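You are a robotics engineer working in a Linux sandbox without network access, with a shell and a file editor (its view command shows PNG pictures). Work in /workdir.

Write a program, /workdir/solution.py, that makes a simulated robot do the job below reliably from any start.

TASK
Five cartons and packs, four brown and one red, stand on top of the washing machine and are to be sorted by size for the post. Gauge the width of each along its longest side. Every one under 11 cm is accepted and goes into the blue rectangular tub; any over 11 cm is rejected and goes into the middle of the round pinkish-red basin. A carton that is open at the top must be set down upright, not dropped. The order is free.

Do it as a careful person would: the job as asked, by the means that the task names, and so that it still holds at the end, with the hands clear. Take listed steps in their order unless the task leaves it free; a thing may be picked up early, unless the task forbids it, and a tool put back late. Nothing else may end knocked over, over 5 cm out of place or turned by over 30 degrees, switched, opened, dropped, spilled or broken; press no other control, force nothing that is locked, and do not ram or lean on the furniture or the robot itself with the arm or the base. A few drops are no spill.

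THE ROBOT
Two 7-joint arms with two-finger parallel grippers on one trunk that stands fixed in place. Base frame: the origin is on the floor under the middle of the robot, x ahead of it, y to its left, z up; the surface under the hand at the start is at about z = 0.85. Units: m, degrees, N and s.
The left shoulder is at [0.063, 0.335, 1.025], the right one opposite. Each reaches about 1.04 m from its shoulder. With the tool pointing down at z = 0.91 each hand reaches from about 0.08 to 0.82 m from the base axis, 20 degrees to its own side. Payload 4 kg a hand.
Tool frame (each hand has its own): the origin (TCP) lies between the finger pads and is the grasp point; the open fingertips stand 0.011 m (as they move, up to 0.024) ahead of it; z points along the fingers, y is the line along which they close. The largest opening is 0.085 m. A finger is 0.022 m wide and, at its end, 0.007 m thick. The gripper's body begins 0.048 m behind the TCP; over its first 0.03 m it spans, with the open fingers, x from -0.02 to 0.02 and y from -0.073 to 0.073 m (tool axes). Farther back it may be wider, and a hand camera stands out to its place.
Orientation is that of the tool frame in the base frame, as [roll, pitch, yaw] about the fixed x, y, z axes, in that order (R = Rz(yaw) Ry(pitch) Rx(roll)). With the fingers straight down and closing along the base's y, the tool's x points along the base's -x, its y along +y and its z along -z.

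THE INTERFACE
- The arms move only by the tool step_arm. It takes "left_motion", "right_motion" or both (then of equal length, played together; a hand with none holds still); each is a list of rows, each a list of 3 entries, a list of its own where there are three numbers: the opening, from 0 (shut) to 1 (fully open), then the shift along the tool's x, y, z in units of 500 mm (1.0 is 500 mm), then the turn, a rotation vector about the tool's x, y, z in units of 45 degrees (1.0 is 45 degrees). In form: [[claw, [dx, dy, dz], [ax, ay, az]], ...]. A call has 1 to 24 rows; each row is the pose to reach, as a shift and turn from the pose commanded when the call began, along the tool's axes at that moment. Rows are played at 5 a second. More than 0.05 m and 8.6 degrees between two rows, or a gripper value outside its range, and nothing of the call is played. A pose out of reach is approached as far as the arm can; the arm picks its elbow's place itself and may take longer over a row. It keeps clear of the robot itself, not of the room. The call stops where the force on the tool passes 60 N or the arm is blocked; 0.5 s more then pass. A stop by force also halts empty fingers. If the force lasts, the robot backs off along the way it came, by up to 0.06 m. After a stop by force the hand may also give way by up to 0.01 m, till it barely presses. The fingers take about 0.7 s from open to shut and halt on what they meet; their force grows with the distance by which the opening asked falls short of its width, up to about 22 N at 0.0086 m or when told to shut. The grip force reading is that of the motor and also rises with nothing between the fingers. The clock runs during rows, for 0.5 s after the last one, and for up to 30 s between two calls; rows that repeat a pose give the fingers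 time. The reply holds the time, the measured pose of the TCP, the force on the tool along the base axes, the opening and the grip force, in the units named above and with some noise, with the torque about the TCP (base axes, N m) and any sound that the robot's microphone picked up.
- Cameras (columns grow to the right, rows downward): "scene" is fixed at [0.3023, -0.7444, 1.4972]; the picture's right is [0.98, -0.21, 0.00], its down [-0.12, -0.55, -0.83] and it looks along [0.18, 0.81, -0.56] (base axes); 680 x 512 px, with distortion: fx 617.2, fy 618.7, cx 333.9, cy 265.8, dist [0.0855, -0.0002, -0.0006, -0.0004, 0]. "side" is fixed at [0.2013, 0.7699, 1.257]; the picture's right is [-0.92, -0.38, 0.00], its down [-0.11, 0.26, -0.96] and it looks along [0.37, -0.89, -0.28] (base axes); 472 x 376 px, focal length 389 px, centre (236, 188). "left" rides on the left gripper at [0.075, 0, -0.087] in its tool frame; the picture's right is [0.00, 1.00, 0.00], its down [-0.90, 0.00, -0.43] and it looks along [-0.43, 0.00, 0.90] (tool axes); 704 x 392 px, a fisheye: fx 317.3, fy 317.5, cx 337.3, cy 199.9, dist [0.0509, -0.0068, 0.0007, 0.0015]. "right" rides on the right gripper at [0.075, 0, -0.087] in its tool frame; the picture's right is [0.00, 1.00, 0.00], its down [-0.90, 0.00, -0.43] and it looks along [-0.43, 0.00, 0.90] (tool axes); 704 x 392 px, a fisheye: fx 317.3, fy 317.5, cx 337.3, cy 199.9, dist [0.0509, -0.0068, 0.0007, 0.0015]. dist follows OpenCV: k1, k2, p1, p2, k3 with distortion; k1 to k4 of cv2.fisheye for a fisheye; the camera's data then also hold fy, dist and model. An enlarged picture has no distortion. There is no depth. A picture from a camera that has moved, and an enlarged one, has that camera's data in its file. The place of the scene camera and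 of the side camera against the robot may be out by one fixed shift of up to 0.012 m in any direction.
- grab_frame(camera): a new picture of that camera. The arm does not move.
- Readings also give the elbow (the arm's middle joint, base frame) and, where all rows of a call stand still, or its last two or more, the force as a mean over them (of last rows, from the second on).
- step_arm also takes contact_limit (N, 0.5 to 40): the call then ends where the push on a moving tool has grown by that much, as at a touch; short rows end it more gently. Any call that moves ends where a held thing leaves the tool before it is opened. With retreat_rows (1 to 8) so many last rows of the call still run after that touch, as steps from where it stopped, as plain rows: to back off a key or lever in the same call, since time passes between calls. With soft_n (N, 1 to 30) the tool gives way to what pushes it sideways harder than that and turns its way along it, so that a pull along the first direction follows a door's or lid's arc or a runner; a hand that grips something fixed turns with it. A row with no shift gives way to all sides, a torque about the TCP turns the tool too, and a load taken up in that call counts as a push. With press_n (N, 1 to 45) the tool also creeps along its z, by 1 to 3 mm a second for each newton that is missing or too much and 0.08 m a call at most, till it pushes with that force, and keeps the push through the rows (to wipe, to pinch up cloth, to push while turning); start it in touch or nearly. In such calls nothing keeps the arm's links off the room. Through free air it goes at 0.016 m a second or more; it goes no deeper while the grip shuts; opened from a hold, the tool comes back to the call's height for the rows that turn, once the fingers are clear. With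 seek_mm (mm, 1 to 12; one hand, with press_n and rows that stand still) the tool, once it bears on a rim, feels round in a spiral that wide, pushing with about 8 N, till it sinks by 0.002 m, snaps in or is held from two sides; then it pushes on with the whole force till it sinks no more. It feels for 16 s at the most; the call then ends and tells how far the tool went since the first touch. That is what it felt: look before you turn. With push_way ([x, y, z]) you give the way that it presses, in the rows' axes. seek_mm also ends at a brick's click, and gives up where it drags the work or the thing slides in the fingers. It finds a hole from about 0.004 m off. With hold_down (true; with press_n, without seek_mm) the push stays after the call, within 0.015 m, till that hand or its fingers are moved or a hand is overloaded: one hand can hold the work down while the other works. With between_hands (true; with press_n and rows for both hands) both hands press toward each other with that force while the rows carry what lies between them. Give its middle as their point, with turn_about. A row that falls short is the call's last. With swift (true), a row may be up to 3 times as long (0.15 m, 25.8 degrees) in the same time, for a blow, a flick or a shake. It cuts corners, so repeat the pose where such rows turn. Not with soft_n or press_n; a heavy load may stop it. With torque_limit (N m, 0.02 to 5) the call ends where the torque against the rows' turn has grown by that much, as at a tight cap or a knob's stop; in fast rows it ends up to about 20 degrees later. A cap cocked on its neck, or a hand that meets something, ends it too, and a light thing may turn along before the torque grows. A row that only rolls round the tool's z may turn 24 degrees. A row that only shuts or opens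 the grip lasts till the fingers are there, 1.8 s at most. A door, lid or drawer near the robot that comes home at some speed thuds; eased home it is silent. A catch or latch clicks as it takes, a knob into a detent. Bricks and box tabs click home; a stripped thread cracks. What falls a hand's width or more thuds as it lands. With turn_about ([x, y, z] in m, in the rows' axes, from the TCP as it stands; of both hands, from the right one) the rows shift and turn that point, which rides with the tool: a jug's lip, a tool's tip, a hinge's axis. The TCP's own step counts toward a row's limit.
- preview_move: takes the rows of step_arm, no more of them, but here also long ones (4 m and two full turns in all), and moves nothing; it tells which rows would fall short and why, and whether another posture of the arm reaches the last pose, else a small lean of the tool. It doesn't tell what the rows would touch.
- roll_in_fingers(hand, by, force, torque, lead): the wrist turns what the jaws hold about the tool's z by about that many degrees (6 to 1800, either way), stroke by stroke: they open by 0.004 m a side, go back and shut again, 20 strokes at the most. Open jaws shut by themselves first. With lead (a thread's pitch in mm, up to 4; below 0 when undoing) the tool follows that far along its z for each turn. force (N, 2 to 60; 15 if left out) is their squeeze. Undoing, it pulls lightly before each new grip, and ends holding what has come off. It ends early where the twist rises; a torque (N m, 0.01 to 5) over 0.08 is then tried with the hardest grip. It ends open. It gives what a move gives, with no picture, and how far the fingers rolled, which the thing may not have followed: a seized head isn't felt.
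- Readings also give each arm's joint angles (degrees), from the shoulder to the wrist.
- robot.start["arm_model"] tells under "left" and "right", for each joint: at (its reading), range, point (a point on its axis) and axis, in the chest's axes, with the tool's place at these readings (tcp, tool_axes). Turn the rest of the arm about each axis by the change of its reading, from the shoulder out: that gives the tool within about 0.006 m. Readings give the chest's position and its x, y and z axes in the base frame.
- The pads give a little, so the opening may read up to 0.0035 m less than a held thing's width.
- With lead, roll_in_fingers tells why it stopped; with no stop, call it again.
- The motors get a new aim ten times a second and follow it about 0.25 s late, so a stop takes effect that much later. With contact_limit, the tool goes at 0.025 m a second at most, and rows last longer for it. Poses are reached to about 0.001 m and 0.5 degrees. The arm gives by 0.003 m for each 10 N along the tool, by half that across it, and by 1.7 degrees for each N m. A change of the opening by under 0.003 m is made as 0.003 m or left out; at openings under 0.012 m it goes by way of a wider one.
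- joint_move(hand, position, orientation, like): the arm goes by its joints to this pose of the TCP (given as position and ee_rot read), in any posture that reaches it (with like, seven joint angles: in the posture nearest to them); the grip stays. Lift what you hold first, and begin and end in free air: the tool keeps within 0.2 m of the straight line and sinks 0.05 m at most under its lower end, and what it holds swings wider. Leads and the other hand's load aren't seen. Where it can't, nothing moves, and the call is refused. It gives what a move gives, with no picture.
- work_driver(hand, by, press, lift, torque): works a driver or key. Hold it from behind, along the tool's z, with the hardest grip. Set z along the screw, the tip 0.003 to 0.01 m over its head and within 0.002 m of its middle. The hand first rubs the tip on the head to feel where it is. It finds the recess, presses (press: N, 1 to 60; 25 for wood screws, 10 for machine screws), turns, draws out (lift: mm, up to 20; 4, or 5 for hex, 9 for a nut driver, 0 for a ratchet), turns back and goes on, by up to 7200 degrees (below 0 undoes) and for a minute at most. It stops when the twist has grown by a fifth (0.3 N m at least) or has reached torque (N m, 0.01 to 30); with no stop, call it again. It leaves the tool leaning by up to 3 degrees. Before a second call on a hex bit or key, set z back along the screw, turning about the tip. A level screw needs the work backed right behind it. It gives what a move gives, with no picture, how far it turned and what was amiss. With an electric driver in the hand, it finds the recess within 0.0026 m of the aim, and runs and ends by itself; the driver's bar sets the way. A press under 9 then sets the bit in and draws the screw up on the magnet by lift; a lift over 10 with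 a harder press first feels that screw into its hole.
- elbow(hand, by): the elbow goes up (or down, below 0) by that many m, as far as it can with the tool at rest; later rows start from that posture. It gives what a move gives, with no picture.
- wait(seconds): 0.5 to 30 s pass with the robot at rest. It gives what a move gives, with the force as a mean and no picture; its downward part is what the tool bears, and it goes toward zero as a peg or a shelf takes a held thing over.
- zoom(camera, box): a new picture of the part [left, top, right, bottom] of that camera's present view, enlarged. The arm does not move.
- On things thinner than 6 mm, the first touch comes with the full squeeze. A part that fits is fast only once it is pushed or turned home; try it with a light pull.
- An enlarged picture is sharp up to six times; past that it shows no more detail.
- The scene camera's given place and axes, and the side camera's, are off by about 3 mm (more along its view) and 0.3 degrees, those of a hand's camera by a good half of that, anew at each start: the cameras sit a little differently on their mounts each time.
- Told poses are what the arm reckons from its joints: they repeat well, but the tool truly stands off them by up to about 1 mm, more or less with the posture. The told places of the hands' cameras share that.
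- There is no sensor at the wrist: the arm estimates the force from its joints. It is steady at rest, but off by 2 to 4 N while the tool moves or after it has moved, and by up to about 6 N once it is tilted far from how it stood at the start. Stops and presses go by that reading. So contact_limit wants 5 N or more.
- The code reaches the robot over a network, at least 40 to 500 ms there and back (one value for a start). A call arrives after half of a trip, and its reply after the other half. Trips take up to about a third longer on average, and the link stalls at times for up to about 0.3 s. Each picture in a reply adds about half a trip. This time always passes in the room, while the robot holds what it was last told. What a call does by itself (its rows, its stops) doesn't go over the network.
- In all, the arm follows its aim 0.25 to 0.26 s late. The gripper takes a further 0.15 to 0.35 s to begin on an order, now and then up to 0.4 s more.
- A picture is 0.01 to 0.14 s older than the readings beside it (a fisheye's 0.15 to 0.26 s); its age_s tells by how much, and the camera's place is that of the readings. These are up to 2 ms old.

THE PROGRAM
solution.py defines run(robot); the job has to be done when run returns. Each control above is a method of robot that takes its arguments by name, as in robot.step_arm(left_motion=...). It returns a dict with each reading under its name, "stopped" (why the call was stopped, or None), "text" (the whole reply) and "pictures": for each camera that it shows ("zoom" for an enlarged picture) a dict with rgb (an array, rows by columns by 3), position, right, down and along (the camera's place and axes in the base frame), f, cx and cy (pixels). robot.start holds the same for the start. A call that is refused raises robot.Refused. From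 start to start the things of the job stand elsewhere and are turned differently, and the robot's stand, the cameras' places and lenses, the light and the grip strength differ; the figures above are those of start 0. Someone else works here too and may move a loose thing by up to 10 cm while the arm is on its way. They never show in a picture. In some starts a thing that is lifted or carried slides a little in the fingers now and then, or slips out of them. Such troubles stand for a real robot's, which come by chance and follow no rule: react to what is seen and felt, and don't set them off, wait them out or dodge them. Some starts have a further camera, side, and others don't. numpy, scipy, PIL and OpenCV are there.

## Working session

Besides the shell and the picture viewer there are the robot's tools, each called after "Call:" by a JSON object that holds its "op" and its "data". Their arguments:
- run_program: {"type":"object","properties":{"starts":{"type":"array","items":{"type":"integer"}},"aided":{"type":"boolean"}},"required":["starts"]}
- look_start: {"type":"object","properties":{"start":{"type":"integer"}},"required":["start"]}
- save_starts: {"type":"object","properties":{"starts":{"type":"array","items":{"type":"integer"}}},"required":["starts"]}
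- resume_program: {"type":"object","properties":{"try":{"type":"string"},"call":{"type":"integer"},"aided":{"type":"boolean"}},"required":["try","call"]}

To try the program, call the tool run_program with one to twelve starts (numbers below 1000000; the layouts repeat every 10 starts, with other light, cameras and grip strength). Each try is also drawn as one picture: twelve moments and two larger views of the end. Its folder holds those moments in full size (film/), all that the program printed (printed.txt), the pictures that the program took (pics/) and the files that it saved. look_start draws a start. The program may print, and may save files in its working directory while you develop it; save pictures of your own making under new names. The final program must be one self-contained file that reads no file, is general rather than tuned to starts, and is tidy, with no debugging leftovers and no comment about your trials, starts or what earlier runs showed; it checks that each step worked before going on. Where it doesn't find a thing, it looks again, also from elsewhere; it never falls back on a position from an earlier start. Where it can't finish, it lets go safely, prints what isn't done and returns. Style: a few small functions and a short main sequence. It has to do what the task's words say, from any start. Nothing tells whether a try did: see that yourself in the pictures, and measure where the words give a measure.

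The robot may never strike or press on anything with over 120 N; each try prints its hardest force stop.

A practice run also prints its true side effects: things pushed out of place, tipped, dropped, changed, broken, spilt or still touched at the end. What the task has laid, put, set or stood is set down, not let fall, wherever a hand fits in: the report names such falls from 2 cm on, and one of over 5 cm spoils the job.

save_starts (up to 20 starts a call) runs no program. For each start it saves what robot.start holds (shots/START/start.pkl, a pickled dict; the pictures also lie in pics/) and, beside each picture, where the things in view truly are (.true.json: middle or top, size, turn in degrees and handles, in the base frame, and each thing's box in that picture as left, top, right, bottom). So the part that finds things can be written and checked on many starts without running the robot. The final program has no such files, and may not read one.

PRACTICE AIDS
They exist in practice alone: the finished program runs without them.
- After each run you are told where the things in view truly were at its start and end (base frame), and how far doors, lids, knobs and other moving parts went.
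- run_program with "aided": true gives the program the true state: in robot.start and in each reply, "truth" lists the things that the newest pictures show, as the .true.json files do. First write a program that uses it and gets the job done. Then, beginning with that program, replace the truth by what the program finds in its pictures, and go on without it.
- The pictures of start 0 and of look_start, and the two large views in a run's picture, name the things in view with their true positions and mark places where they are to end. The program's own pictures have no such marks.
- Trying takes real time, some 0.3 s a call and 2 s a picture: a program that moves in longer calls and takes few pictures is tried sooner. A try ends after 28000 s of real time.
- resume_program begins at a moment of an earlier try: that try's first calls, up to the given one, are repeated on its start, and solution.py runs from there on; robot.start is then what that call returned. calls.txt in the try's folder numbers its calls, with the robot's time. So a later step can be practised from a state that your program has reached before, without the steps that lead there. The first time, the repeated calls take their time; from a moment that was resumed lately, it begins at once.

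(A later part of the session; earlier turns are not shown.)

View /workdir/runs/026_start103/film.png

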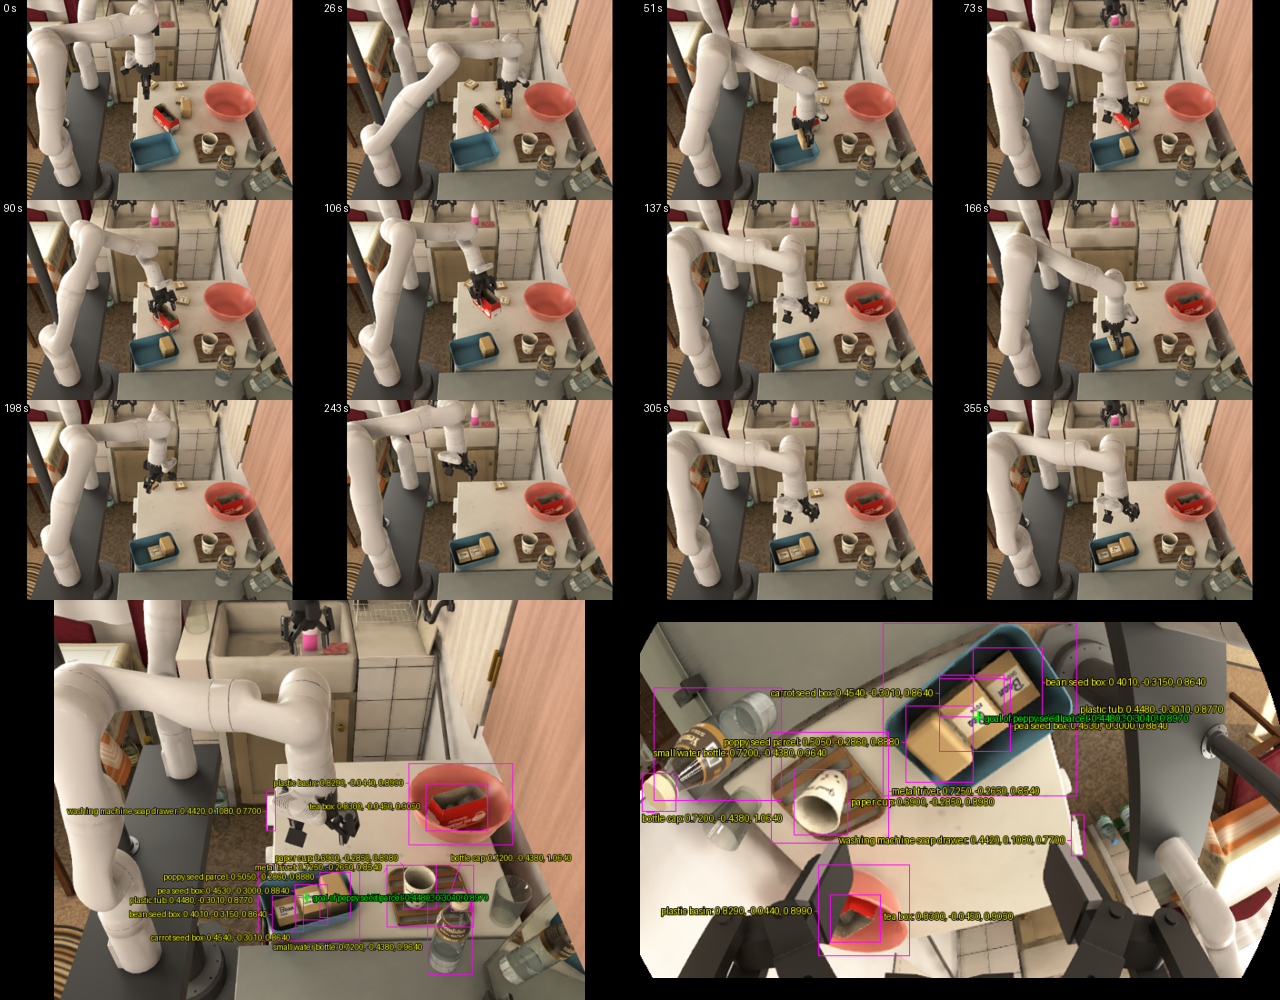

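Call:
{"op": "run_program", "data": {"starts": [105,106,107,108,109], "aided": false}}

```text
start 105: the program ran to its end; ended at 373 s after 159 calls; force stops 0; side effects: none; picture: runs/027_start105/film.png
truly, at the start (base frame, m): tea box middle [0.602, -0.097, 0.889], turned 95.0 degrees; plastic basin middle [0.803, -0.008, 0.899], turned -84.0 degrees; bean seed box middle [0.416, 0.101, 0.86], turned 82.0 degrees; plastic tub middle [0.471, -0.309, 0.877], turned 176.0 degrees; pea seed box middle [0.517, 0.194, 0.86], turned -87.0 degrees; carrot seed box middle [0.591, 0.056, 0.86], turned -171.0 degrees; poppy seed parcel middle [0.475, -0.031, 0.884], turned -141.0 degrees; paper cup middle [0.69, -0.285, 0.898], turned -10.0 degrees; washing machine program dial middle [0.351, -0.073, 0.776], turned to -0.0 degrees (shut 0.0, open 315.0); bottle cap middle [0.72, -0.438, 1.064], turned -20.0 degrees; metal trivet middle [0.725, -0.265, 0.854], turned 4.0 degrees; washing machine soap drawer middle [0.442, 0.108, 0.77], slid to 0.0 (shut 0.0, open 0.2); small water bottle middle [0.72, -0.438, 0.964], turned -20.0 degrees
truly, at the end (base frame, m): tea box middle [0.808, -0.01, 0.905], turned -157.0 degrees; plastic basin middle [0.808, -0.01, 0.899], turned -85.0 degrees; bean seed box middle [0.478, -0.31, 0.864], turned 176.0 degrees; plastic tub middle [0.471, -0.309, 0.877], turned 177.0 degrees; pea seed box middle [0.456, -0.309, 0.884], turned -4.0 degrees; carrot seed box middle [0.426, -0.306, 0.864], turned -3.0 degrees; poppy seed parcel middle [0.531, -0.314, 0.888], turned -94.0 degrees; bottle cap middle [0.72, -0.438, 1.064], turned -20.0 degrees; small water bottle middle [0.72, -0.438, 0.964],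 turned -20.0 degrees; paper cup middle [0.69, -0.285, 0.898], turned -10.0 degrees; metal trivet middle [0.725, -0.265, 0.854], turned 4.0 degrees; washing machine soap drawer middle [0.442, 0.108, 0.77], slid to 0.0 (shut 0.0, open 0.2)
truly, parts that move: washing machine program dial turns from 0 (shut) to 315 (open) degrees: -0 at the start, -0 to -0 on the way, -0 at the end; washing machine soap drawer slides from 0 (shut) to 200 (open) mm: 0 at the start, 0 to 0 on the way, 0 at the end; washing machine start button slides from 0 (shut) to 2 (open) mm: -0 at the start, -0 to -0 on the way, -0 at the end
a brown carton of 7.3 cm is in the tub
a red carton of 13.9 cm is in the basin
a brown carton of 7.0 cm is in the tub
a brown carton of 7.0 cm is in the tub
a brown carton of 7.0 cm is in the tub

start 106: the program ran to its end; ended at 317 s after 161 calls; force stops 0; side effects: none; picture: runs/027_start106/film.png
truly, at the start (base frame, m): tea box middle [0.578, -0.033, 0.889], turned -160.0 degrees; plastic basin middle [0.802, 0.065, 0.899], turned 179.0 degrees; bean seed box middle [0.506, 0.205, 0.86], turned -166.0 degrees; plastic tub middle [0.549, -0.23, 0.877], turned 83.0 degrees; pea seed box middle [0.595, 0.24, 0.86], turned 81.0 degrees; carrot seed box middle [0.59, 0.1, 0.86], turned -103.0 degrees; poppy seed parcel middle [0.484, 0.088, 0.884], turned 2.0 degrees; washing machine program dial middle [0.401, -0.023, 0.776], turned to -0.0 degrees (shut 0.0, open 315.0); paper cup middle [0.74, -0.235, 0.898], turned -10.0 degrees; bottle cap middle [0.77, -0.388, 1.064], turned -20.0 degrees; metal trivet middle [0.775, -0.215, 0.854], turned 4.0 degrees; small water bottle middle [0.77, -0.388, 0.964], turned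 -20.0 degrees
truly, at the end (base frame, m): tea box middle [0.805, 0.066, 0.905], turned 160.0 degrees; plastic basin middle [0.804, 0.066, 0.899], turned 180.0 degrees; bean seed box middle [0.554, -0.19, 0.864], turned 82.0 degrees; plastic tub middle [0.549, -0.232, 0.877], turned 83.0 degrees; pea seed box middle [0.551, -0.218, 0.884], turned -98.0 degrees; carrot seed box middle [0.549, -0.242, 0.864], turned 83.0 degrees; poppy seed parcel middle [0.542, -0.293, 0.888], turned -7.0 degrees; bottle cap middle [0.77, -0.388, 1.064], turned -20.0 degrees; small water bottle middle [0.77, -0.388, 0.964], turned -20.0 degrees; paper cup middle [0.74, -0.235, 0.898], turned -10.0 degrees; washing machine soap drawer middle [0.492, 0.158, 0.77], slid to 0.0 (shut 0.0, open 0.2); metal trivet middle [0.775, -0.215, 0.854], turned 4.0 degrees
truly, parts that move: washing machine program dial turns from 0 (shut) to 315 (open) degrees: -0 at the start, -0 to -0 on the way, -0 at the end; washing machine soap drawer slides from 0 (shut) to 200 (open) mm: 0 at the start, 0 to 0 on the way, 0 at the end; washing machine start button slides from 0 (shut) to 2 (open) mm: -0 at the start, -0 to -0 on the way, -0 at the end
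a brown carton of 7.4 cm is in the tub
a red carton of 13.8 cm is in the basin
a brown carton of 7.0 cm is in the tub
a brown carton of 7.0 cm is in the tub
a brown carton of 7.0 cm is in the tub

start 107: the program ran to its end; ended at 408 s after 174 calls; force stops 0; side effects: none; picture: runs/027_start107/film.png
truly, at the start (base frame, m): tea box middle [0.54, -0.02, 0.889], turned 0.0 degrees; plastic basin middle [0.852, 0.201, 0.899], turned 94.0 degrees; bean seed box middle [0.534, 0.212, 0.86], turned 10.0 degrees; plastic tub middle [0.56, -0.162, 0.877], turned 9.0 degrees; pea seed box middle [0.625, 0.265, 0.86], turned 94.0 degrees; carrot seed box middle [0.717, -0.02, 0.86], turned -107.0 degrees; poppy seed parcel middle [0.501, 0.078, 0.884], turned -55.0 degrees; washing machine program dial middle [0.401, 0.027, 0.776], turned to -0.0 degrees (shut 0.0, open 315.0)
truly, at the end (base frame, m): tea box middle [0.853, 0.204, 0.905], turned -9.0 degrees; plastic basin middle [0.853, 0.204, 0.899], turned 94.0 degrees; bean seed box middle [0.566, -0.164, 0.864], turned 9.0 degrees; plastic tub middle [0.561, -0.163, 0.877], turned 9.0 degrees; pea seed box middle [0.513, -0.172, 0.864], turned 8.0 degrees; carrot seed box middle [0.545, -0.167, 0.884], turned -171.0 degrees; poppy seed parcel middle [0.621, -0.155, 0.888], turned 99.0 degrees; bottle cap middle [0.77, -0.338, 1.064], turned -20.0 degrees; small water bottle middle [0.77, -0.338, 0.964], turned -20.0 degrees; paper cup middle [0.74, -0.185, 0.898], turned -10.0 degrees; washing machine soap drawer middle [0.492, 0.208, 0.77], slid to 0.0 (shut 0.0, open 0.2)
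truly, parts that move: washing machine program dial turns from 0 (shut) to 315 (open) degrees: -0 at the start, -0 to -0 on the way, -0 at the end; washing machine soap drawer slides from 0 (shut) to 200 (open) mm: 0 at the start, 0 to 0 on the way, 0 at the end; washing machine start button slides from 0 (shut) to 2 (open) mm: -0 at the start, -0 to -0 on the way, -0 at the end
a brown carton of 7.3 cm is in the tub
a red carton of 13.6 cm is in the basin
a brown carton of 7.0 cm is in the tub
the brown carton is not where it was expected
a brown carton of 7.0 cm is in the tub
a brown carton of 7.0 cm is in the tub

start 108: the program ran to its end; ended at 321 s after 156 calls; force stops 0; side effects: none; picture: runs/027_start108/film.png
truly, at the start (base frame, m): tea box middle [0.493, -0.088, 0.889], turned -3.0 degrees; plastic basin middle [0.841, 0.127, 0.899], turned 86.0 degrees; bean seed box middle [0.477, 0.148, 0.86], turned -114.0 degrees; plastic tub middle [0.514, -0.234, 0.877], turned 177.0 degrees; pea seed box middle [0.576, 0.178, 0.86], turned 180.0 degrees; carrot seed box middle [0.641, 0.032, 0.86], turned 176.0 degrees; poppy seed parcel middle [0.526, 0.054, 0.884], turned 148.0 degrees; washing machine program dial middle [0.401, -0.023, 0.776], turned to -0.0 degrees (shut 0.0, open 315.0); paper cup middle [0.74, -0.235, 0.898], turned -10.0 degrees; washing machine start button middle [0.409, -0.283, 0.76], slid to -0.0 (shut 0.0, open 0.002); bottle cap middle [0.77, -0.388, 1.064], turned -20.0 degrees; metal trivet middle [0.775, -0.215, 0.854], turned 4.0 degrees; washing machine soap drawer middle [0.492, 0.158, 0.77], slid to 0.0 (shut 0.0, open 0.2)
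truly, at the end (base frame, m): tea box middle [0.848, 0.131, 0.905], turned -15.0 degrees; plastic basin middle [0.848, 0.13, 0.899], turned 86.0 degrees; bean seed box middle [0.526, -0.237, 0.864], turned 177.0 degrees; plastic tub middle [0.515, -0.234, 0.877], turned 177.0 degrees; pea seed box middle [0.503, -0.236, 0.884], turned 176.0 degrees; carrot seed box middle [0.472, -0.234, 0.864], turned 176.0 degrees; poppy seed parcel middle [0.577, -0.239, 0.888], turned 87.0 degrees; bottle cap middle [0.77, -0.388, 1.064], turned -20.0 degrees; small water bottle middle [0.77, -0.388, 0.964], turned -20.0 degrees; paper cup middle [0.74, -0.235, 0.898], turned -10.0 degrees; washing machine soap drawer middle [0.492, 0.158, 0.77], slid to 0.0 (shut 0.0, open 0.2); metal trivet middle [0.775, -0.215, 0.854], turned 4.0 degrees
truly, parts that move: washing machine program dial turns from 0 (shut) to 315 (open) degrees: -0 at the start, -0 to -0 on the way, -0 at the end; washing machine start button slides from 0 (shut) to 2 (open) mm: -0 at the start, -0 to -0 on the way, -0 at the end; washing machine soap drawer slides from 0 (shut) to 200 (open) mm: 0 at the start, 0 to 0 on the way, 0 at the end
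a brown carton of 7.3 cm is in the tub
a red carton of 13.8 cm is in the basin
a brown carton of 7.0 cm is in the tub
a brown carton of 7.0 cm is in the tub
a brown carton of 7.0 cm is in the tub

start 109: the program ran to its end; ended at 396 s after 192 calls; force stops 0; side effects: none; picture: runs/027_start109/film.png
truly, at the start (base frame, m): tea box middle [0.54, -0.07, 0.889], turned 0.0 degrees; plastic basin middle [0.879, 0.079, 0.899], turned -179.0 degrees; bean seed box middle [0.503, 0.229, 0.86], turned 30.0 degrees; plastic tub middle [0.57, -0.225, 0.877], turned -92.0 degrees; pea seed box middle [0.691, 0.249, 0.86], turned 101.0 degrees; carrot seed box middle [0.645, 0.05, 0.86], turned -157.0 degrees; poppy seed parcel middle [0.519, 0.03, 0.884], turned -63.0 degrees; washing machine program dial middle [0.401, -0.023, 0.776], turned to -0.0 degrees (shut 0.0, open 315.0); washing machine soap drawer middle [0.492, 0.158, 0.77], slid to 0.0 (shut 0.0, open 0.2)
truly, at the end (base frame, m): tea box middle [0.879, 0.078, 0.905], turned -17.0 degrees; plastic basin middle [0.879, 0.079, 0.899], turned -178.0 degrees; bean seed box middle [0.575, -0.18, 0.884], turned -95.0 degrees; plastic tub middle [0.571, -0.227, 0.877], turned -93.0 degrees; pea seed box middle [0.574, -0.183, 0.864], turned -94.0 degrees; carrot seed box middle [0.571, -0.237, 0.864], turned 87.0 degrees; poppy seed parcel middle [0.567, -0.289, 0.888], turned -4.0 degrees; bottle cap middle [0.77, -0.388, 1.064], turned -20.0 degrees; small water bottle middle [0.77, -0.388, 0.964], turned -20.0 degrees; paper cup middle [0.74, -0.235, 0.898], turned -10.0 degrees; washing machine soap drawer middle [0.492, 0.158, 0.77], slid to 0.0 (shut 0.0, open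 0.2); metal trivet middle [0.775, -0.215, 0.854], turned 4.0 degrees
truly, parts that move: washing machine program dial turns from 0 (shut) to 315 (open) degrees: -0 at the start, -0 to -0 on the way, -0 at the end; washing machine soap drawer slides from 0 (shut) to 200 (open) mm: 0 at the start, 0 to 0 on the way, 0 at the end; washing machine start button slides from 0 (shut) to 2 (open) mm: -0 at the start, -0 to -0 on the way, -0 at the end
a brown carton of 7.3 cm is in the tub
a red carton of 13.6 cm is in the basin
a brown carton of 7.0 cm is in the tub
a brown carton of 7.0 cm is in the tub
a brown carton of 7.0 cm is in the tub
```

```bash
cd /workdir; head -c 900 runs/027_start109/calls.txt; echo; grep -il "thud\|left the tool\|crack" runs/02[67]_*/calls.txt runs/02[67]_*/printed.txt; python - <<'EOF'
import glob,cv2,numpy as np
T=[]
for d in sorted(glob.glob('runs/02[67]_*')):
    f=sorted(glob.glob(d+'/film/*.png'))[-1]
    im=cv2.imread(f); h,w=im.shape[:2]
    im=im[int(h*.25):int(h*.95),int(w*.25):int(w*.98)]
    im=cv2.resize(im,(440,320)); cv2.putText(im,d[-3:],(5,25),0,0.8,(0,255,255),2); T.append(im)
T+= [T[0]*0]*2
cv2.imwrite('my/ends.png',np.vstack([np.hstack(T[i:i+4]) for i in (0,4,8)]))
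EOF
```

```text
1 4.9 s step_arm
2 9.8 s step_arm
3 10.0 s grab_frame
4 10.4 s grab_frame
5 12.9 s step_arm
6 13.1 s grab_frame
7 13.5 s grab_frame
8 19.4 s step_arm
9 22.4 s step_arm
10 22.6 s grab_frame
11 25.5 s step_arm
12 25.8 s grab_frame
13 27.9 s step_arm
14 31.4 s step_arm
15 34.8 s step_arm
16 35.0 s grab_frame
17 37.1 s step_arm
18 38.6 s step_arm
19 40.3 s step_arm
20 41.8 s step_arm
21 43.3 s step_arm
22 44.9 s step_arm
23 46.4 s step_arm
24 48.1 s step_arm
25 50.1 s step_arm
26 51.6 s step_arm
27 56.5 s step_arm
28 59.2 s step_arm
29 61.3 s step_arm
30 63.5 s step_arm
31 63.7 s grab_frame
32 66.0 s step_arm
33 69.0 s step_arm
34 69.2 s grab_frame
35 69.5 s grab_frame
36 72.0 s step_arm
37 72.2 s grab_frame
38 72.6 s grab_frame
39 78.6 s step_arm
40 83.5 s step_arm
41 83.8 s grab_frame
42 86.9 s step_arm
43 87.1 s grab_frame
44 89.3 s step_arm
45 92.8 s step_arm
46 96.2 s step_arm
47 96.4 s
```

View /workdir/my/ends.png

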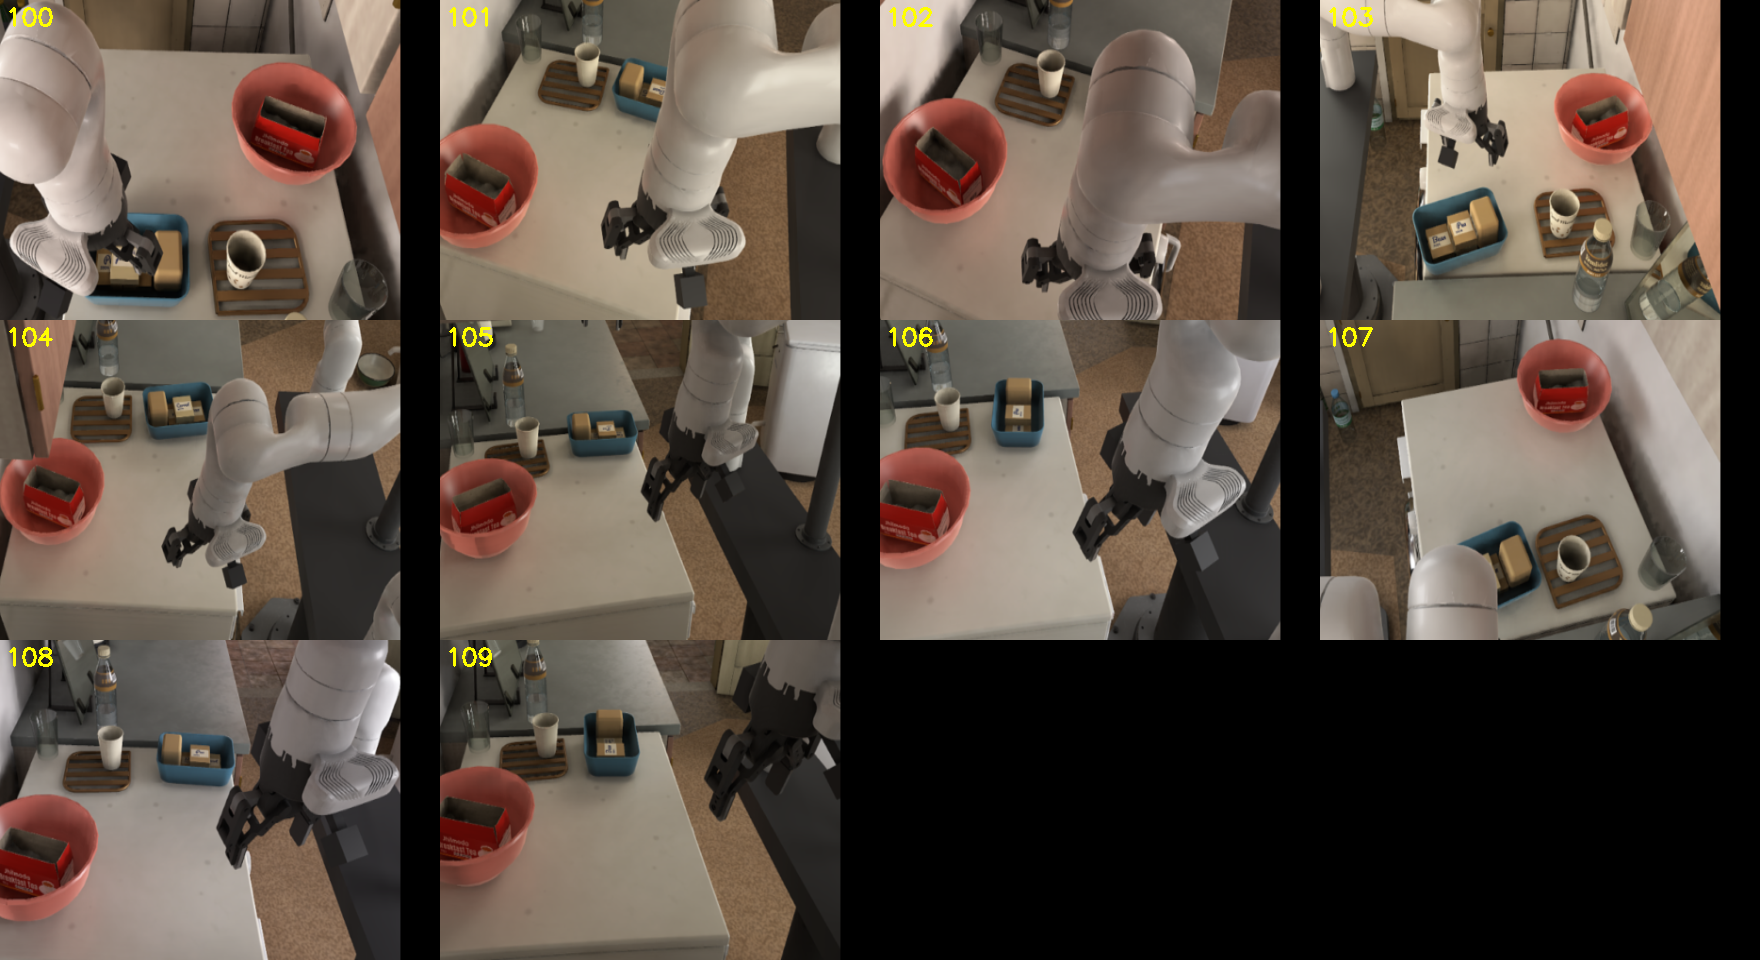

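Call:
{"op": "run_program", "data": {"starts": [2310,4471,9052,13783,27164,35595,48026,61237,77948,90319], "aided": false}}

```text
start 2310: the program ran to its end; ended at 313 s after 157 calls; force stops 0; side effects: none; picture: runs/028_start2310/film.png
truly, at the start (base frame, m): tea box middle [0.476, -0.089, 0.889], turned 156.0 degrees; plastic basin middle [0.806, 0.021, 0.899], turned -85.0 degrees; bean seed box middle [0.492, 0.082, 0.86], turned -166.0 degrees; plastic tub middle [0.49, -0.23, 0.877], turned 0.0 degrees; pea seed box middle [0.563, 0.227, 0.86], turned 1.0 degrees; carrot seed box middle [0.614, 0.053, 0.86], turned -90.0 degrees; poppy seed parcel middle [0.395, 0.079, 0.884], turned 73.0 degrees; paper cup middle [0.69, -0.235, 0.898], turned -10.0 degrees; bottle cap middle [0.72, -0.388, 1.064], turned -20.0 degrees; washing machine program dial middle [0.351, -0.023, 0.776], turned to -0.0 degrees (shut 0.0, open 315.0); metal trivet middle [0.725, -0.215, 0.854], turned 4.0 degrees; small water bottle middle [0.72, -0.388, 0.964], turned -20.0 degrees
truly, at the end (base frame, m): tea box middle [0.807, 0.021, 0.904], turned 157.0 degrees; plastic basin middle [0.807, 0.02, 0.899], turned -85.0 degrees; bean seed box middle [0.499, -0.232, 0.864], turned -180.0 degrees; plastic tub middle [0.492, -0.23, 0.877], turned 0.0 degrees; pea seed box middle [0.441, -0.232, 0.864], turned 0.0 degrees; carrot seed box middle [0.473, -0.232, 0.884], turned -180.0 degrees; poppy seed parcel middle [0.552, -0.232, 0.888], turned 91.0 degrees; bottle cap middle [0.72, -0.388, 1.064], turned -20.0 degrees; small water bottle middle [0.72, -0.388, 0.964], turned -20.0 degrees; paper cup middle [0.69, -0.235, 0.898], turned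 -10.0 degrees; metal trivet middle [0.725, -0.215, 0.854], turned 4.0 degrees; washing machine soap drawer middle [0.442, 0.158, 0.77], slid to 0.0 (shut 0.0, open 0.2)
truly, parts that move: washing machine program dial turns from 0 (shut) to 315 (open) degrees: -0 at the start, -0 to -0 on the way, -0 at the end; washing machine soap drawer slides from 0 (shut) to 200 (open) mm: 0 at the start, 0 to 0 on the way, 0 at the end; washing machine start button slides from 0 (shut) to 2 (open) mm: -0 at the start, -0 to -0 on the way, -0 at the end
a brown carton of 7.4 cm is in the tub
a red carton of 13.7 cm is in the basin
a brown carton of 7.0 cm is in the tub
a brown carton of 7.0 cm is in the tub
a brown carton of 6.8 cm is in the tub

start 4471: the program ran to its end; ended at 334 s after 154 calls; force stops 0; side effects: none; picture: runs/028_start4471/film.png
truly, at the start (base frame, m): tea box middle [0.53, -0.045, 0.889], turned 167.0 degrees; plastic basin middle [0.849, 0.177, 0.899], turned -6.0 degrees; bean seed box middle [0.454, 0.218, 0.86], turned 42.0 degrees; plastic tub middle [0.551, -0.218, 0.877], turned -5.0 degrees; pea seed box middle [0.613, 0.196, 0.86], turned -170.0 degrees; carrot seed box middle [0.652, 0.069, 0.86], turned -134.0 degrees; poppy seed parcel middle [0.512, 0.096, 0.884], turned 9.0 degrees; washing machine program dial middle [0.401, -0.023, 0.776], turned to -0.0 degrees (shut 0.0, open 315.0); paper cup middle [0.74, -0.235, 0.898], turned -10.0 degrees; bottle cap middle [0.77, -0.388, 1.064], turned -20.0 degrees; metal trivet middle [0.775, -0.215, 0.854], turned 4.0 degrees; washing machine soap drawer middle [0.492, 0.158, 0.77], slid to 0.0 (shut 0.0, open 0.2); small water bottle middle [0.77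, -0.388, 0.964], turned -20.0 degrees
truly, at the end (base frame, m): tea box middle [0.855, 0.178, 0.905], turned 169.0 degrees; plastic basin middle [0.855, 0.178, 0.899], turned -6.0 degrees; bean seed box middle [0.506, -0.215, 0.864], turned -5.0 degrees; plastic tub middle [0.553, -0.218, 0.877], turned -5.0 degrees; pea seed box middle [0.537, -0.218, 0.884], turned 176.0 degrees; carrot seed box middle [0.561, -0.22, 0.864], turned 176.0 degrees; poppy seed parcel middle [0.615, -0.224, 0.888], turned 85.0 degrees; bottle cap middle [0.77, -0.388, 1.064], turned -20.0 degrees; small water bottle middle [0.77, -0.388, 0.964], turned -20.0 degrees; paper cup middle [0.74, -0.235, 0.898], turned -10.0 degrees; washing machine soap drawer middle [0.492, 0.158, 0.77], slid to 0.0 (shut 0.0, open 0.2); metal trivet middle [0.775, -0.215, 0.854], turned 4.0 degrees
truly, parts that move: washing machine program dial turns from 0 (shut) to 315 (open) degrees: -0 at the start, -0 to -0 on the way, -0 at the end; washing machine soap drawer slides from 0 (shut) to 200 (open) mm: 0 at the start, 0 to 0 on the way, 0 at the end; washing machine start button slides from 0 (shut) to 2 (open) mm: -0 at the start, -0 to -0 on the way, -0 at the end
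a brown carton of 7.3 cm is in the tub
a red carton of 13.7 cm is in the basin
a brown carton of 7.0 cm is in the tub
a brown carton of 7.0 cm is in the tub
a brown carton of 7.0 cm is in the tub

start 9052: the program ran to its end; ended at 443 s after 187 calls; force stops 0; side effects: none; picture: runs/028_start9052/film.png
truly, at the start (base frame, m): tea box middle [0.517, -0.047, 0.889], turned -7.0 degrees; plastic basin middle [0.805, 0.12, 0.899], turned 0.0 degrees; bean seed box middle [0.513, 0.2, 0.86], turned -161.0 degrees; plastic tub middle [0.482, -0.209, 0.877], turned 171.0 degrees; pea seed box middle [0.628, 0.279, 0.86], turned 24.0 degrees; carrot seed box middle [0.639, 0.139, 0.86], turned -13.0 degrees; poppy seed parcel middle [0.538, 0.054, 0.884], turned -125.0 degrees; bottle cap middle [0.72, -0.338, 1.064], turned -20.0 degrees; paper cup middle [0.69, -0.185, 0.898], turned -10.0 degrees; washing machine soap drawer middle [0.442, 0.208, 0.77], slid to 0.0 (shut 0.0, open 0.2); small water bottle middle [0.72, -0.338, 0.964], turned -20.0 degrees; washing machine power button middle [0.359, -0.128, 0.76], slid to -0.0 (shut 0.0, open 0.002); metal trivet middle [0.725, -0.165, 0.854], turned 4.0 degrees; washing machine program dial middle [0.351, 0.027, 0.776], turned to -0.0 degrees (shut 0.0, open 315.0)
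truly, at the end (base frame, m): tea box middle [0.807, 0.117, 0.905], turned -16.0 degrees; plastic basin middle [0.807, 0.118, 0.899], turned 0.0 degrees; bean seed box middle [0.435, -0.207, 0.864], turned 172.0 degrees; plastic tub middle [0.482, -0.21, 0.877], turned 172.0 degrees; pea seed box middle [0.489, -0.214, 0.864], turned -9.0 degrees; carrot seed box middle [0.466, -0.212, 0.884], turned -8.0 degrees; poppy seed parcel middle [0.54, -0.222, 0.888], turned -99.0 degrees; bottle cap middle [0.72, -0.338, 1.064], turned -20.0 degrees; small water bottle middle [0.72, -0.338, 0.964], turned -20.0 degrees; paper cup middle [0.69, -0.185, 0.898], turned -10.0 degrees; washing machine soap drawer middle [0.442, 0.208, 0.77], slid to 0.0 (shut 0.0, open 0.2); metal trivet middle [0.725, -0.165, 0.854], turned 4.0 degrees; standing mirror middle [0.846, -0.527, 1.084], turned -92.0 degrees
truly, parts that move: washing machine soap drawer slides from 0 (shut) to 200 (open) mm: 0 at the start, 0 to 0 on the way, 0 at the end; washing machine power button slides from 0 (shut) to 2 (open) mm: -0 at the start, -0 to -0 on the way, -0 at the end; washing machine program dial turns from 0 (shut) to 315 (open) degrees: -0 at the start, -0 to -0 on the way, -0 at the end
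the tub is not where it was expected
a brown carton of 7.3 cm is in the tub
a red carton of 14.0 cm is in the basin
a brown carton of 7.0 cm is in the tub
a brown carton of 7.1 cm is in the tub
a brown carton of 7.0 cm is in the tub

start 13783: the program ran to its end; ended at 385 s after 185 calls; force stops 0; side effects: none; picture: runs/028_start13783/film.png
truly, at the start (base frame, m): tea box middle [0.51, -0.114, 0.889], turned -56.0 degrees; plastic basin middle [0.827, -0.046, 0.899], turned 90.0 degrees; bean seed box middle [0.442, 0.181, 0.86], turned 48.0 degrees; plastic tub middle [0.448, -0.301, 0.877], turned 16.0 degrees; pea seed box middle [0.609, 0.164, 0.86], turned -79.0 degrees; carrot seed box middle [0.612, 0.04, 0.86], turned -107.0 degrees; poppy seed parcel middle [0.617, -0.047, 0.884], turned -90.0 degrees; washing machine program dial middle [0.351, -0.073, 0.776], turned to -0.0 degrees (shut 0.0, open 315.0); washing machine soap drawer middle [0.442, 0.108, 0.77], slid to 0.0 (shut 0.0, open 0.2); washing machine power button middle [0.359, -0.228, 0.76], slid to -0.0 (shut 0.0, open 0.002); washing machine start button middle [0.359, -0.333, 0.76], slid to -0.0 (shut 0.0, open 0.002)
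truly, at the end (base frame, m): tea box middle [0.829, -0.05, 0.905], turned 20.0 degrees; plastic basin middle [0.828, -0.049, 0.899], turned 90.0 degrees; bean seed box middle [0.401, -0.318, 0.864], turned 16.0 degrees; plastic tub middle [0.448, -0.301, 0.877], turned 16.0 degrees; pea seed box middle [0.433, -0.309, 0.884], turned 16.0 degrees; carrot seed box middle [0.454, -0.303, 0.864], turned 16.0 degrees; poppy seed parcel middle [0.506, -0.289, 0.888], turned -73.0 degrees; bottle cap middle [0.72, -0.438, 1.064], turned -20.0 degrees; small water bottle middle [0.72, -0.438, 0.964], turned -20.0 degrees; paper cup middle [0.69, -0.285, 0.898], turned -10.0 degrees; metal trivet middle [0.725, -0.265, 0.854], turned 4.0 degrees; washing machine start button middle [0.359, -0.333, 0.76], slid to -0.0 (shut 0.0, open 0.002); washing machine power button middle [0.359, -0.228, 0.76], slid to -0.0 (shut 0.0, open 0.002); washing machine soap drawer middle [0.442, 0.108, 0.77], slid to 0.0 (shut 0.0, open 0.2)
truly, parts that move: washing machine program dial turns from 0 (shut) to 315 (open) degrees: -0 at the start, -0 to -0 on the way, -0 at the end; washing machine soap drawer slides from 0 (shut) to 200 (open) mm: 0 at the start, 0 to 0 on the way, 0 at the end; washing machine power button slides from 0 (shut) to 2 (open) mm: -0 at the start, -0 to -0 on the way, -0 at the end; washing machine start button slides from 0 (shut) to 2 (open) mm: -0 at the start, -0 to -0 on the way, -0 at the end; washing machine drum turns from 0 (shut) to 120 (open) degrees: 0 at the start, 0 to 0 on the way, 0 at the end
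a brown carton of 7.3 cm is in the tub
a red carton of 14.2 cm is in the basin
a brown carton of 7.0 cm is in the tub
a brown carton of 7.0 cm is in the tub
a brown carton of 7.0 cm is in the tub

start 27164: the program ran to its end; ended at 326 s after 165 calls; force stops 0; side effects: none; picture: runs/028_start27164/film.png
truly, at the start (base frame, m): tea box middle [0.554, -0.07, 0.889], turned -178.0 degrees; plastic basin middle [0.805, 0.07, 0.899], turned 0.0 degrees; bean seed box middle [0.536, 0.226, 0.86], turned 172.0 degrees; plastic tub middle [0.498, -0.223, 0.877], turned 9.0 degrees; pea seed box middle [0.631, 0.189, 0.86], turned 24.0 degrees; carrot seed box middle [0.611, 0.052, 0.86], turned 69.0 degrees; poppy seed parcel middle [0.475, 0.053, 0.884], turned 95.0 degrees; paper cup middle [0.69, -0.235, 0.898], turned -10.0 degrees; washing machine program dial middle [0.351, -0.023, 0.776], turned to -0.0 degrees (shut 0.0, open 315.0); bottle cap middle [0.72, -0.388, 1.064], turned -20.0 degrees; metal trivet middle [0.725, -0.215, 0.854], turned 4.0 degrees; small water bottle middle [0.72, -0.388, 0.964], turned -20.0 degrees; washing machine soap drawer middle [0.442, 0.158, 0.77], slid to 0.0 (shut 0.0, open 0.2)
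truly, at the end (base frame, m): tea box middle [0.809, 0.07, 0.905], turned 160.0 degrees; plastic basin middle [0.808, 0.069, 0.899], turned 0.0 degrees; bean seed box middle [0.507, -0.224, 0.864], turned -170.0 degrees; plastic tub middle [0.499, -0.223, 0.877], turned 9.0 degrees; pea seed box middle [0.453, -0.232, 0.864], turned 9.0 degrees; carrot seed box middle [0.447, -0.234, 0.884], turned -171.0 degrees; poppy seed parcel middle [0.558, -0.215, 0.888], turned 100.0 degrees; bottle cap middle [0.72, -0.388, 1.064], turned -20.0 degrees; small water bottle middle [0.72, -0.388, 0.964], turned -20.0 degrees; paper cup middle [0.69, -0.235, 0.898], turned -10.0 degrees; metal trivet middle [0.725, -0.215, 0.854], turned 4.0 degrees; washing machine soap drawer middle [0.442, 0.158, 0.77], slid to 0.0 (shut 0.0, open 0.2)
truly, parts that move: washing machine program dial turns from 0 (shut) to 315 (open) degrees: -0 at the start, -0 to -0 on the way, -0 at the end; washing machine soap drawer slides from 0 (shut) to 200 (open) mm: 0 at the start, 0 to 0 on the way, 0 at the end
the brown carton is not where it was expected
a brown carton of 7.3 cm is in the tub
a red carton of 13.8 cm is in the basin
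a brown carton of 7.0 cm is in the tub
a brown carton of 7.0 cm is in the tub
a brown carton of 7.0 cm is in the tub

start 35595: the program ran to its end; ended at 321 s after 170 calls; force stops 0; side effects: none; picture: runs/028_start35595/film.png
truly, at the start (base frame, m): tea box middle [0.602, -0.097, 0.889], turned 95.0 degrees; plastic basin middle [0.803, -0.008, 0.899], turned -84.0 degrees; bean seed box middle [0.416, 0.101, 0.86], turned 82.0 degrees; plastic tub middle [0.471, -0.309, 0.877], turned 176.0 degrees; pea seed box middle [0.517, 0.194, 0.86], turned -87.0 degrees; carrot seed box middle [0.591, 0.056, 0.86], turned -171.0 degrees; poppy seed parcel middle [0.475, -0.031, 0.884], turned -141.0 degrees; paper cup middle [0.69, -0.285, 0.898], turned -10.0 degrees; washing machine program dial middle [0.351, -0.073, 0.776], turned to -0.0 degrees (shut 0.0, open 315.0); bottle cap middle [0.72, -0.438, 1.064], turned -20.0 degrees; metal trivet middle [0.725, -0.265, 0.854], turned 4.0 degrees; small water bottle middle [0.72, -0.438, 0.964], turned -20.0 degrees; washing machine soap drawer middle [0.442, 0.108, 0.77], slid to 0.0 (shut 0.0, open 0.2)
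truly, at the end (base frame, m): tea box middle [0.805, -0.012, 0.905], turned -156.0 degrees; plastic basin middle [0.804, -0.011, 0.899], turned -85.0 degrees; bean seed box middle [0.481, -0.314, 0.864], turned 177.0 degrees; plastic tub middle [0.472, -0.309, 0.877], turned 177.0 degrees; pea seed box middle [0.479, -0.313, 0.884], turned -4.0 degrees; carrot seed box middle [0.425, -0.311, 0.864], turned -4.0 degrees; poppy seed parcel middle [0.534, -0.317, 0.888], turned -93.0 degrees; bottle cap middle [0.72, -0.438, 1.064], turned -20.0 degrees; small water bottle middle [0.72, -0.438, 0.964], turned -20.0 degrees; paper cup middle [0.69, -0.285, 0.898], turned -10.0 degrees; metal trivet middle [0.725, -0.265, 0.854], turned 4.0 degrees; washing machine soap drawer middle [0.442, 0.108, 0.77], slid to 0.0 (shut 0.0, open 0.2)
truly, parts that move: washing machine program dial turns from 0 (shut) to 315 (open) degrees: -0 at the start, -0 to -0 on the way, -0 at the end; washing machine soap drawer slides from 0 (shut) to 200 (open) mm: 0 at the start, 0 to 0 on the way, 0 at the end; washing machine start button slides from 0 (shut) to 2 (open) mm: -0 at the start, -0 to -0 on the way, -0 at the end
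a brown carton of 7.3 cm is in the tub
a red carton of 13.6 cm is in the basin
the brown carton is not where it was expected
a brown carton of 7.0 cm is in the tub
a brown carton of 7.0 cm is in the tub
a brown carton of 7.0 cm is in the tub

start 48026: the program ran to its end; ended at 329 s after 174 calls; force stops 0; side effects: none; picture: runs/028_start48026/film.png
truly, at the start (base frame, m): tea box middle [0.578, -0.033, 0.889], turned -160.0 degrees; plastic basin middle [0.802, 0.065, 0.899], turned 179.0 degrees; bean seed box middle [0.506, 0.205, 0.86], turned -166.0 degrees; plastic tub middle [0.549, -0.23, 0.877], turned 83.0 degrees; pea seed box middle [0.595, 0.24, 0.86], turned 81.0 degrees; carrot seed box middle [0.59, 0.1, 0.86], turned -103.0 degrees; poppy seed parcel middle [0.484, 0.088, 0.884], turned 2.0 degrees; washing machine program dial middle [0.401, -0.023, 0.776], turned to -0.0 degrees (shut 0.0, open 315.0)
truly, at the end (base frame, m): tea box middle [0.8, 0.066, 0.905], turned 160.0 degrees; plastic basin middle [0.8, 0.067, 0.899], turned 180.0 degrees; bean seed box middle [0.548, -0.238, 0.864], turned 83.0 degrees; plastic tub middle [0.55, -0.232, 0.877], turned 83.0 degrees; pea seed box middle [0.553, -0.183, 0.864], turned -96.0 degrees; carrot seed box middle [0.551, -0.218, 0.884], turned -97.0 degrees; poppy seed parcel middle [0.541, -0.293, 0.888], turned -6.0 degrees; bottle cap middle [0.77, -0.388, 1.064], turned -20.0 degrees; small water bottle middle [0.77, -0.388, 0.964], turned -20.0 degrees; paper cup middle [0.74, -0.235, 0.898], turned -10.0 degrees; washing machine start button middle [0.409, -0.283, 0.76], slid to -0.0 (shut 0.0, open 0.002); washing machine soap drawer middle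 [0.492, 0.158, 0.77], slid to 0.0 (shut 0.0, open 0.2); metal trivet middle [0.775, -0.215, 0.854], turned 4.0 degrees
truly, parts that move: washing machine program dial turns from 0 (shut) to 315 (open) degrees: -0 at the start, -0 to -0 on the way, -0 at the end; washing machine soap drawer slides from 0 (shut) to 200 (open) mm: 0 at the start, 0 to 0 on the way, 0 at the end; washing machine start button slides from 0 (shut) to 2 (open) mm: -0 at the start, -0 to -0 on the way, -0 at the end
a red carton of 14.0 cm is in the basin
the brown carton is not where it was expected
a brown carton of 7.4 cm is in the tub
a brown carton of 7.0 cm is in the tub
a brown carton of 7.0 cm is in the tub
a brown carton of 7.1 cm is in the tub

start 61237: the program ran to its end; ended at 292 s after 156 calls; force stops 0; side effects: none; picture: runs/028_start61237/film.png
truly, at the start (base frame, m): tea box middle [0.54, -0.02, 0.889], turned 0.0 degrees; plastic basin middle [0.852, 0.201, 0.899], turned 94.0 degrees; bean seed box middle [0.534, 0.212, 0.86], turned 10.0 degrees; plastic tub middle [0.56, -0.162, 0.877], turned 9.0 degrees; pea seed box middle [0.625, 0.265, 0.86], turned 94.0 degrees; carrot seed box middle [0.717, -0.02, 0.86], turned -107.0 degrees; poppy seed parcel middle [0.501, 0.078, 0.884], turned -55.0 degrees; washing machine program dial middle [0.401, 0.027, 0.776], turned to -0.0 degrees (shut 0.0, open 315.0); paper cup middle [0.74, -0.185, 0.898], turned -10.0 degrees; bottle cap middle [0.77, -0.338, 1.064], turned -20.0 degrees; metal trivet middle [0.775, -0.165, 0.854], turned 4.0 degrees; washing machine soap drawer middle [0.492, 0.208, 0.77], slid to 0.0 (shut 0.0, open 0.2); small water bottle middle [0.77, -0.338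, 0.964], turned -20.0 degrees
truly, at the end (base frame, m): tea box middle [0.857, 0.201, 0.905], turned -10.0 degrees; plastic basin middle [0.857, 0.201, 0.899], turned 94.0 degrees; bean seed box middle [0.57, -0.162, 0.864], turned 8.0 degrees; plastic tub middle [0.561, -0.162, 0.877], turned 9.0 degrees; pea seed box middle [0.518, -0.171, 0.864], turned 8.0 degrees; carrot seed box middle [0.512, -0.171, 0.884], turned -172.0 degrees; poppy seed parcel middle [0.623, -0.155, 0.888], turned 99.0 degrees; bottle cap middle [0.77, -0.338, 1.064], turned -20.0 degrees; small water bottle middle [0.77, -0.338, 0.964], turned -20.0 degrees; washing machine soap drawer middle [0.492, 0.208, 0.77], slid to 0.0 (shut 0.0, open 0.2); paper cup middle [0.74, -0.185, 0.898], turned -10.0 degrees
truly, parts that move: washing machine program dial turns from 0 (shut) to 315 (open) degrees: -0 at the start, -0 to -0 on the way, -0 at the end; washing machine soap drawer slides from 0 (shut) to 200 (open) mm: 0 at the start, 0 to 0 on the way, 0 at the end; washing machine start button slides from 0 (shut) to 2 (open) mm: -0 at the start, -0 to -0 on the way, -0 at the end
a brown carton of 7.3 cm is in the tub
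a red carton of 14.0 cm is in the basin
a brown carton of 7.0 cm is in the tub
a brown carton of 7.0 cm is in the tub
a brown carton of 7.0 cm is in the tub

start 77948: the program ran to its end; ended at 321 s after 157 calls; force stops 0; side effects: none; picture: runs/028_start77948/film.png
truly, at the start (base frame, m): tea box middle [0.493, -0.088, 0.889], turned -3.0 degrees; plastic basin middle [0.841, 0.127, 0.899], turned 86.0 degrees; bean seed box middle [0.477, 0.148, 0.86], turned -114.0 degrees; plastic tub middle [0.514, -0.234, 0.877], turned 177.0 degrees; pea seed box middle [0.576, 0.178, 0.86], turned 180.0 degrees; carrot seed box middle [0.641, 0.032, 0.86], turned 176.0 degrees; poppy seed parcel middle [0.526, 0.054, 0.884], turned 148.0 degrees; washing machine power button middle [0.409, -0.178, 0.76], slid to -0.0 (shut 0.0, open 0.002); washing machine soap drawer middle [0.492, 0.158, 0.77], slid to 0.0 (shut 0.0, open 0.2); washing machine program dial middle [0.401, -0.023, 0.776], turned to -0.0 degrees (shut 0.0, open 315.0); washing machine start button middle [0.409, -0.283, 0.76], slid to -0.0 (shut 0.0, open 0.002); paper cup middle [0.74, -0.235, 0.898], turned -10.0 degrees; bottle cap middle [0.77, -0.388, 1.064], turned -20.0 degrees; metal trivet middle [0.775, -0.215, 0.854], turned 4.0 degrees; small water bottle middle [0.77, -0.388, 0.964], turned -20.0 degrees
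truly, at the end (base frame, m): tea box middle [0.841, 0.127, 0.905], turned -15.0 degrees; plastic basin middle [0.841, 0.127, 0.899], turned 86.0 degrees; bean seed box middle [0.526, -0.235, 0.864], turned 177.0 degrees; plastic tub middle [0.515, -0.234, 0.877], turned 177.0 degrees; pea seed box middle [0.524, -0.234, 0.884], turned 176.0 degrees; carrot seed box middle [0.468, -0.232, 0.864], turned 177.0 degrees; poppy seed parcel middle [0.578, -0.237, 0.888], turned 87.0 degrees; bottle cap middle [0.77, -0.388, 1.064], turned -20.0 degrees; small water bottle middle [0.77, -0.388, 0.964], turned -20.0 degrees; paper cup middle [0.74, -0.235, 0.898], turned -10.0 degrees; washing machine soap drawer middle [0.492, 0.158, 0.77], slid to 0.0 (shut 0.0, open 0.2); metal trivet middle [0.775, -0.215, 0.854], turned 4.0 degrees
truly, parts that move: washing machine power button slides from 0 (shut) to 2 (open) mm: -0 at the start, -0 to -0 on the way, -0 at the end; washing machine soap drawer slides from 0 (shut) to 200 (open) mm: 0 at the start, 0 to 0 on the way, 0 at the end; washing machine program dial turns from 0 (shut) to 315 (open) degrees: -0 at the start, -0 to -0 on the way, -0 at the end; washing machine start button slides from 0 (shut) to 2 (open) mm: -0 at the start, -0 to -0 on the way, -0 at the end
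a brown carton of 7.3 cm is in the tub
a red carton of 13.3 cm is in the basin
a brown carton of 7.0 cm is in the tub
a brown carton of 7.0 cm is in the tub
a brown carton of 7.0 cm is in the tub

start 90319: the program ran to its end; ended at 433 s after 187 calls; force stops 0; side effects: none; picture: runs/028_start90319/film.png
truly, at the start (base frame, m): tea box middle [0.54, -0.07, 0.889], turned 0.0 degrees; plastic basin middle [0.879, 0.079, 0.899], turned -179.0 degrees; bean seed box middle [0.503, 0.229, 0.86], turned 30.0 degrees; plastic tub middle [0.57, -0.225, 0.877], turned -92.0 degrees; pea seed box middle [0.691, 0.249, 0.86], turned 101.0 degrees; carrot seed box middle [0.645, 0.05, 0.86], turned -157.0 degrees; poppy seed parcel middle [0.519, 0.03, 0.884], turned -63.0 degrees; washing machine soap drawer middle [0.492, 0.158, 0.77], slid to 0.0 (shut 0.0, open 0.2); washing machine program dial middle [0.401, -0.023, 0.776], turned to -0.0 degrees (shut 0.0, open 315.0); washing machine power button middle [0.409, -0.178, 0.76], slid to -0.0 (shut 0.0, open 0.002)
truly, at the end (base frame, m): tea box middle [0.884, 0.08, 0.905], turned -17.0 degrees; plastic basin middle [0.882, 0.079, 0.899], turned -178.0 degrees; bean seed box middle [0.575, -0.21, 0.884], turned -94.0 degrees; plastic tub middle [0.571, -0.226, 0.877], turned -93.0 degrees; pea seed box middle [0.576, -0.18, 0.864], turned -94.0 degrees; carrot seed box middle [0.572, -0.234, 0.864], turned 86.0 degrees; poppy seed parcel middle [0.569, -0.288, 0.888], turned -4.0 degrees; bottle cap middle [0.77, -0.388, 1.064], turned -20.0 degrees; small water bottle middle [0.77, -0.388, 0.964], turned -20.0 degrees; paper cup middle [0.74, -0.235, 0.898], turned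 -10.0 degrees; washing machine soap drawer middle [0.492, 0.158, 0.77], slid to 0.0 (shut 0.0, open 0.2); washing machine power button middle [0.409, -0.178, 0.76], slid to -0.0 (shut 0.0, open 0.002); metal trivet middle [0.775, -0.215, 0.854], turned 4.0 degrees
truly, parts that move: washing machine soap drawer slides from 0 (shut) to 200 (open) mm: 0 at the start, 0 to 0 on the way, 0 at the end; washing machine program dial turns from 0 (shut) to 315 (open) degrees: -0 at the start, -0 to -0 on the way, -0 at the end; washing machine power button slides from 0 (shut) to 2 (open) mm: -0 at the start, -0 to -0 on the way, -0 at the end; washing machine start button slides from 0 (shut) to 2 (open) mm: -0 at the start, -0 to -0 on the way, -0 at the end
a brown carton of 7.3 cm is in the tub
a red carton of 13.3 cm is in the basin
a brown carton of 7.0 cm is in the tub
a brown carton of 7.0 cm is in the tub
a brown carton of 7.0 cm is in the tub
```

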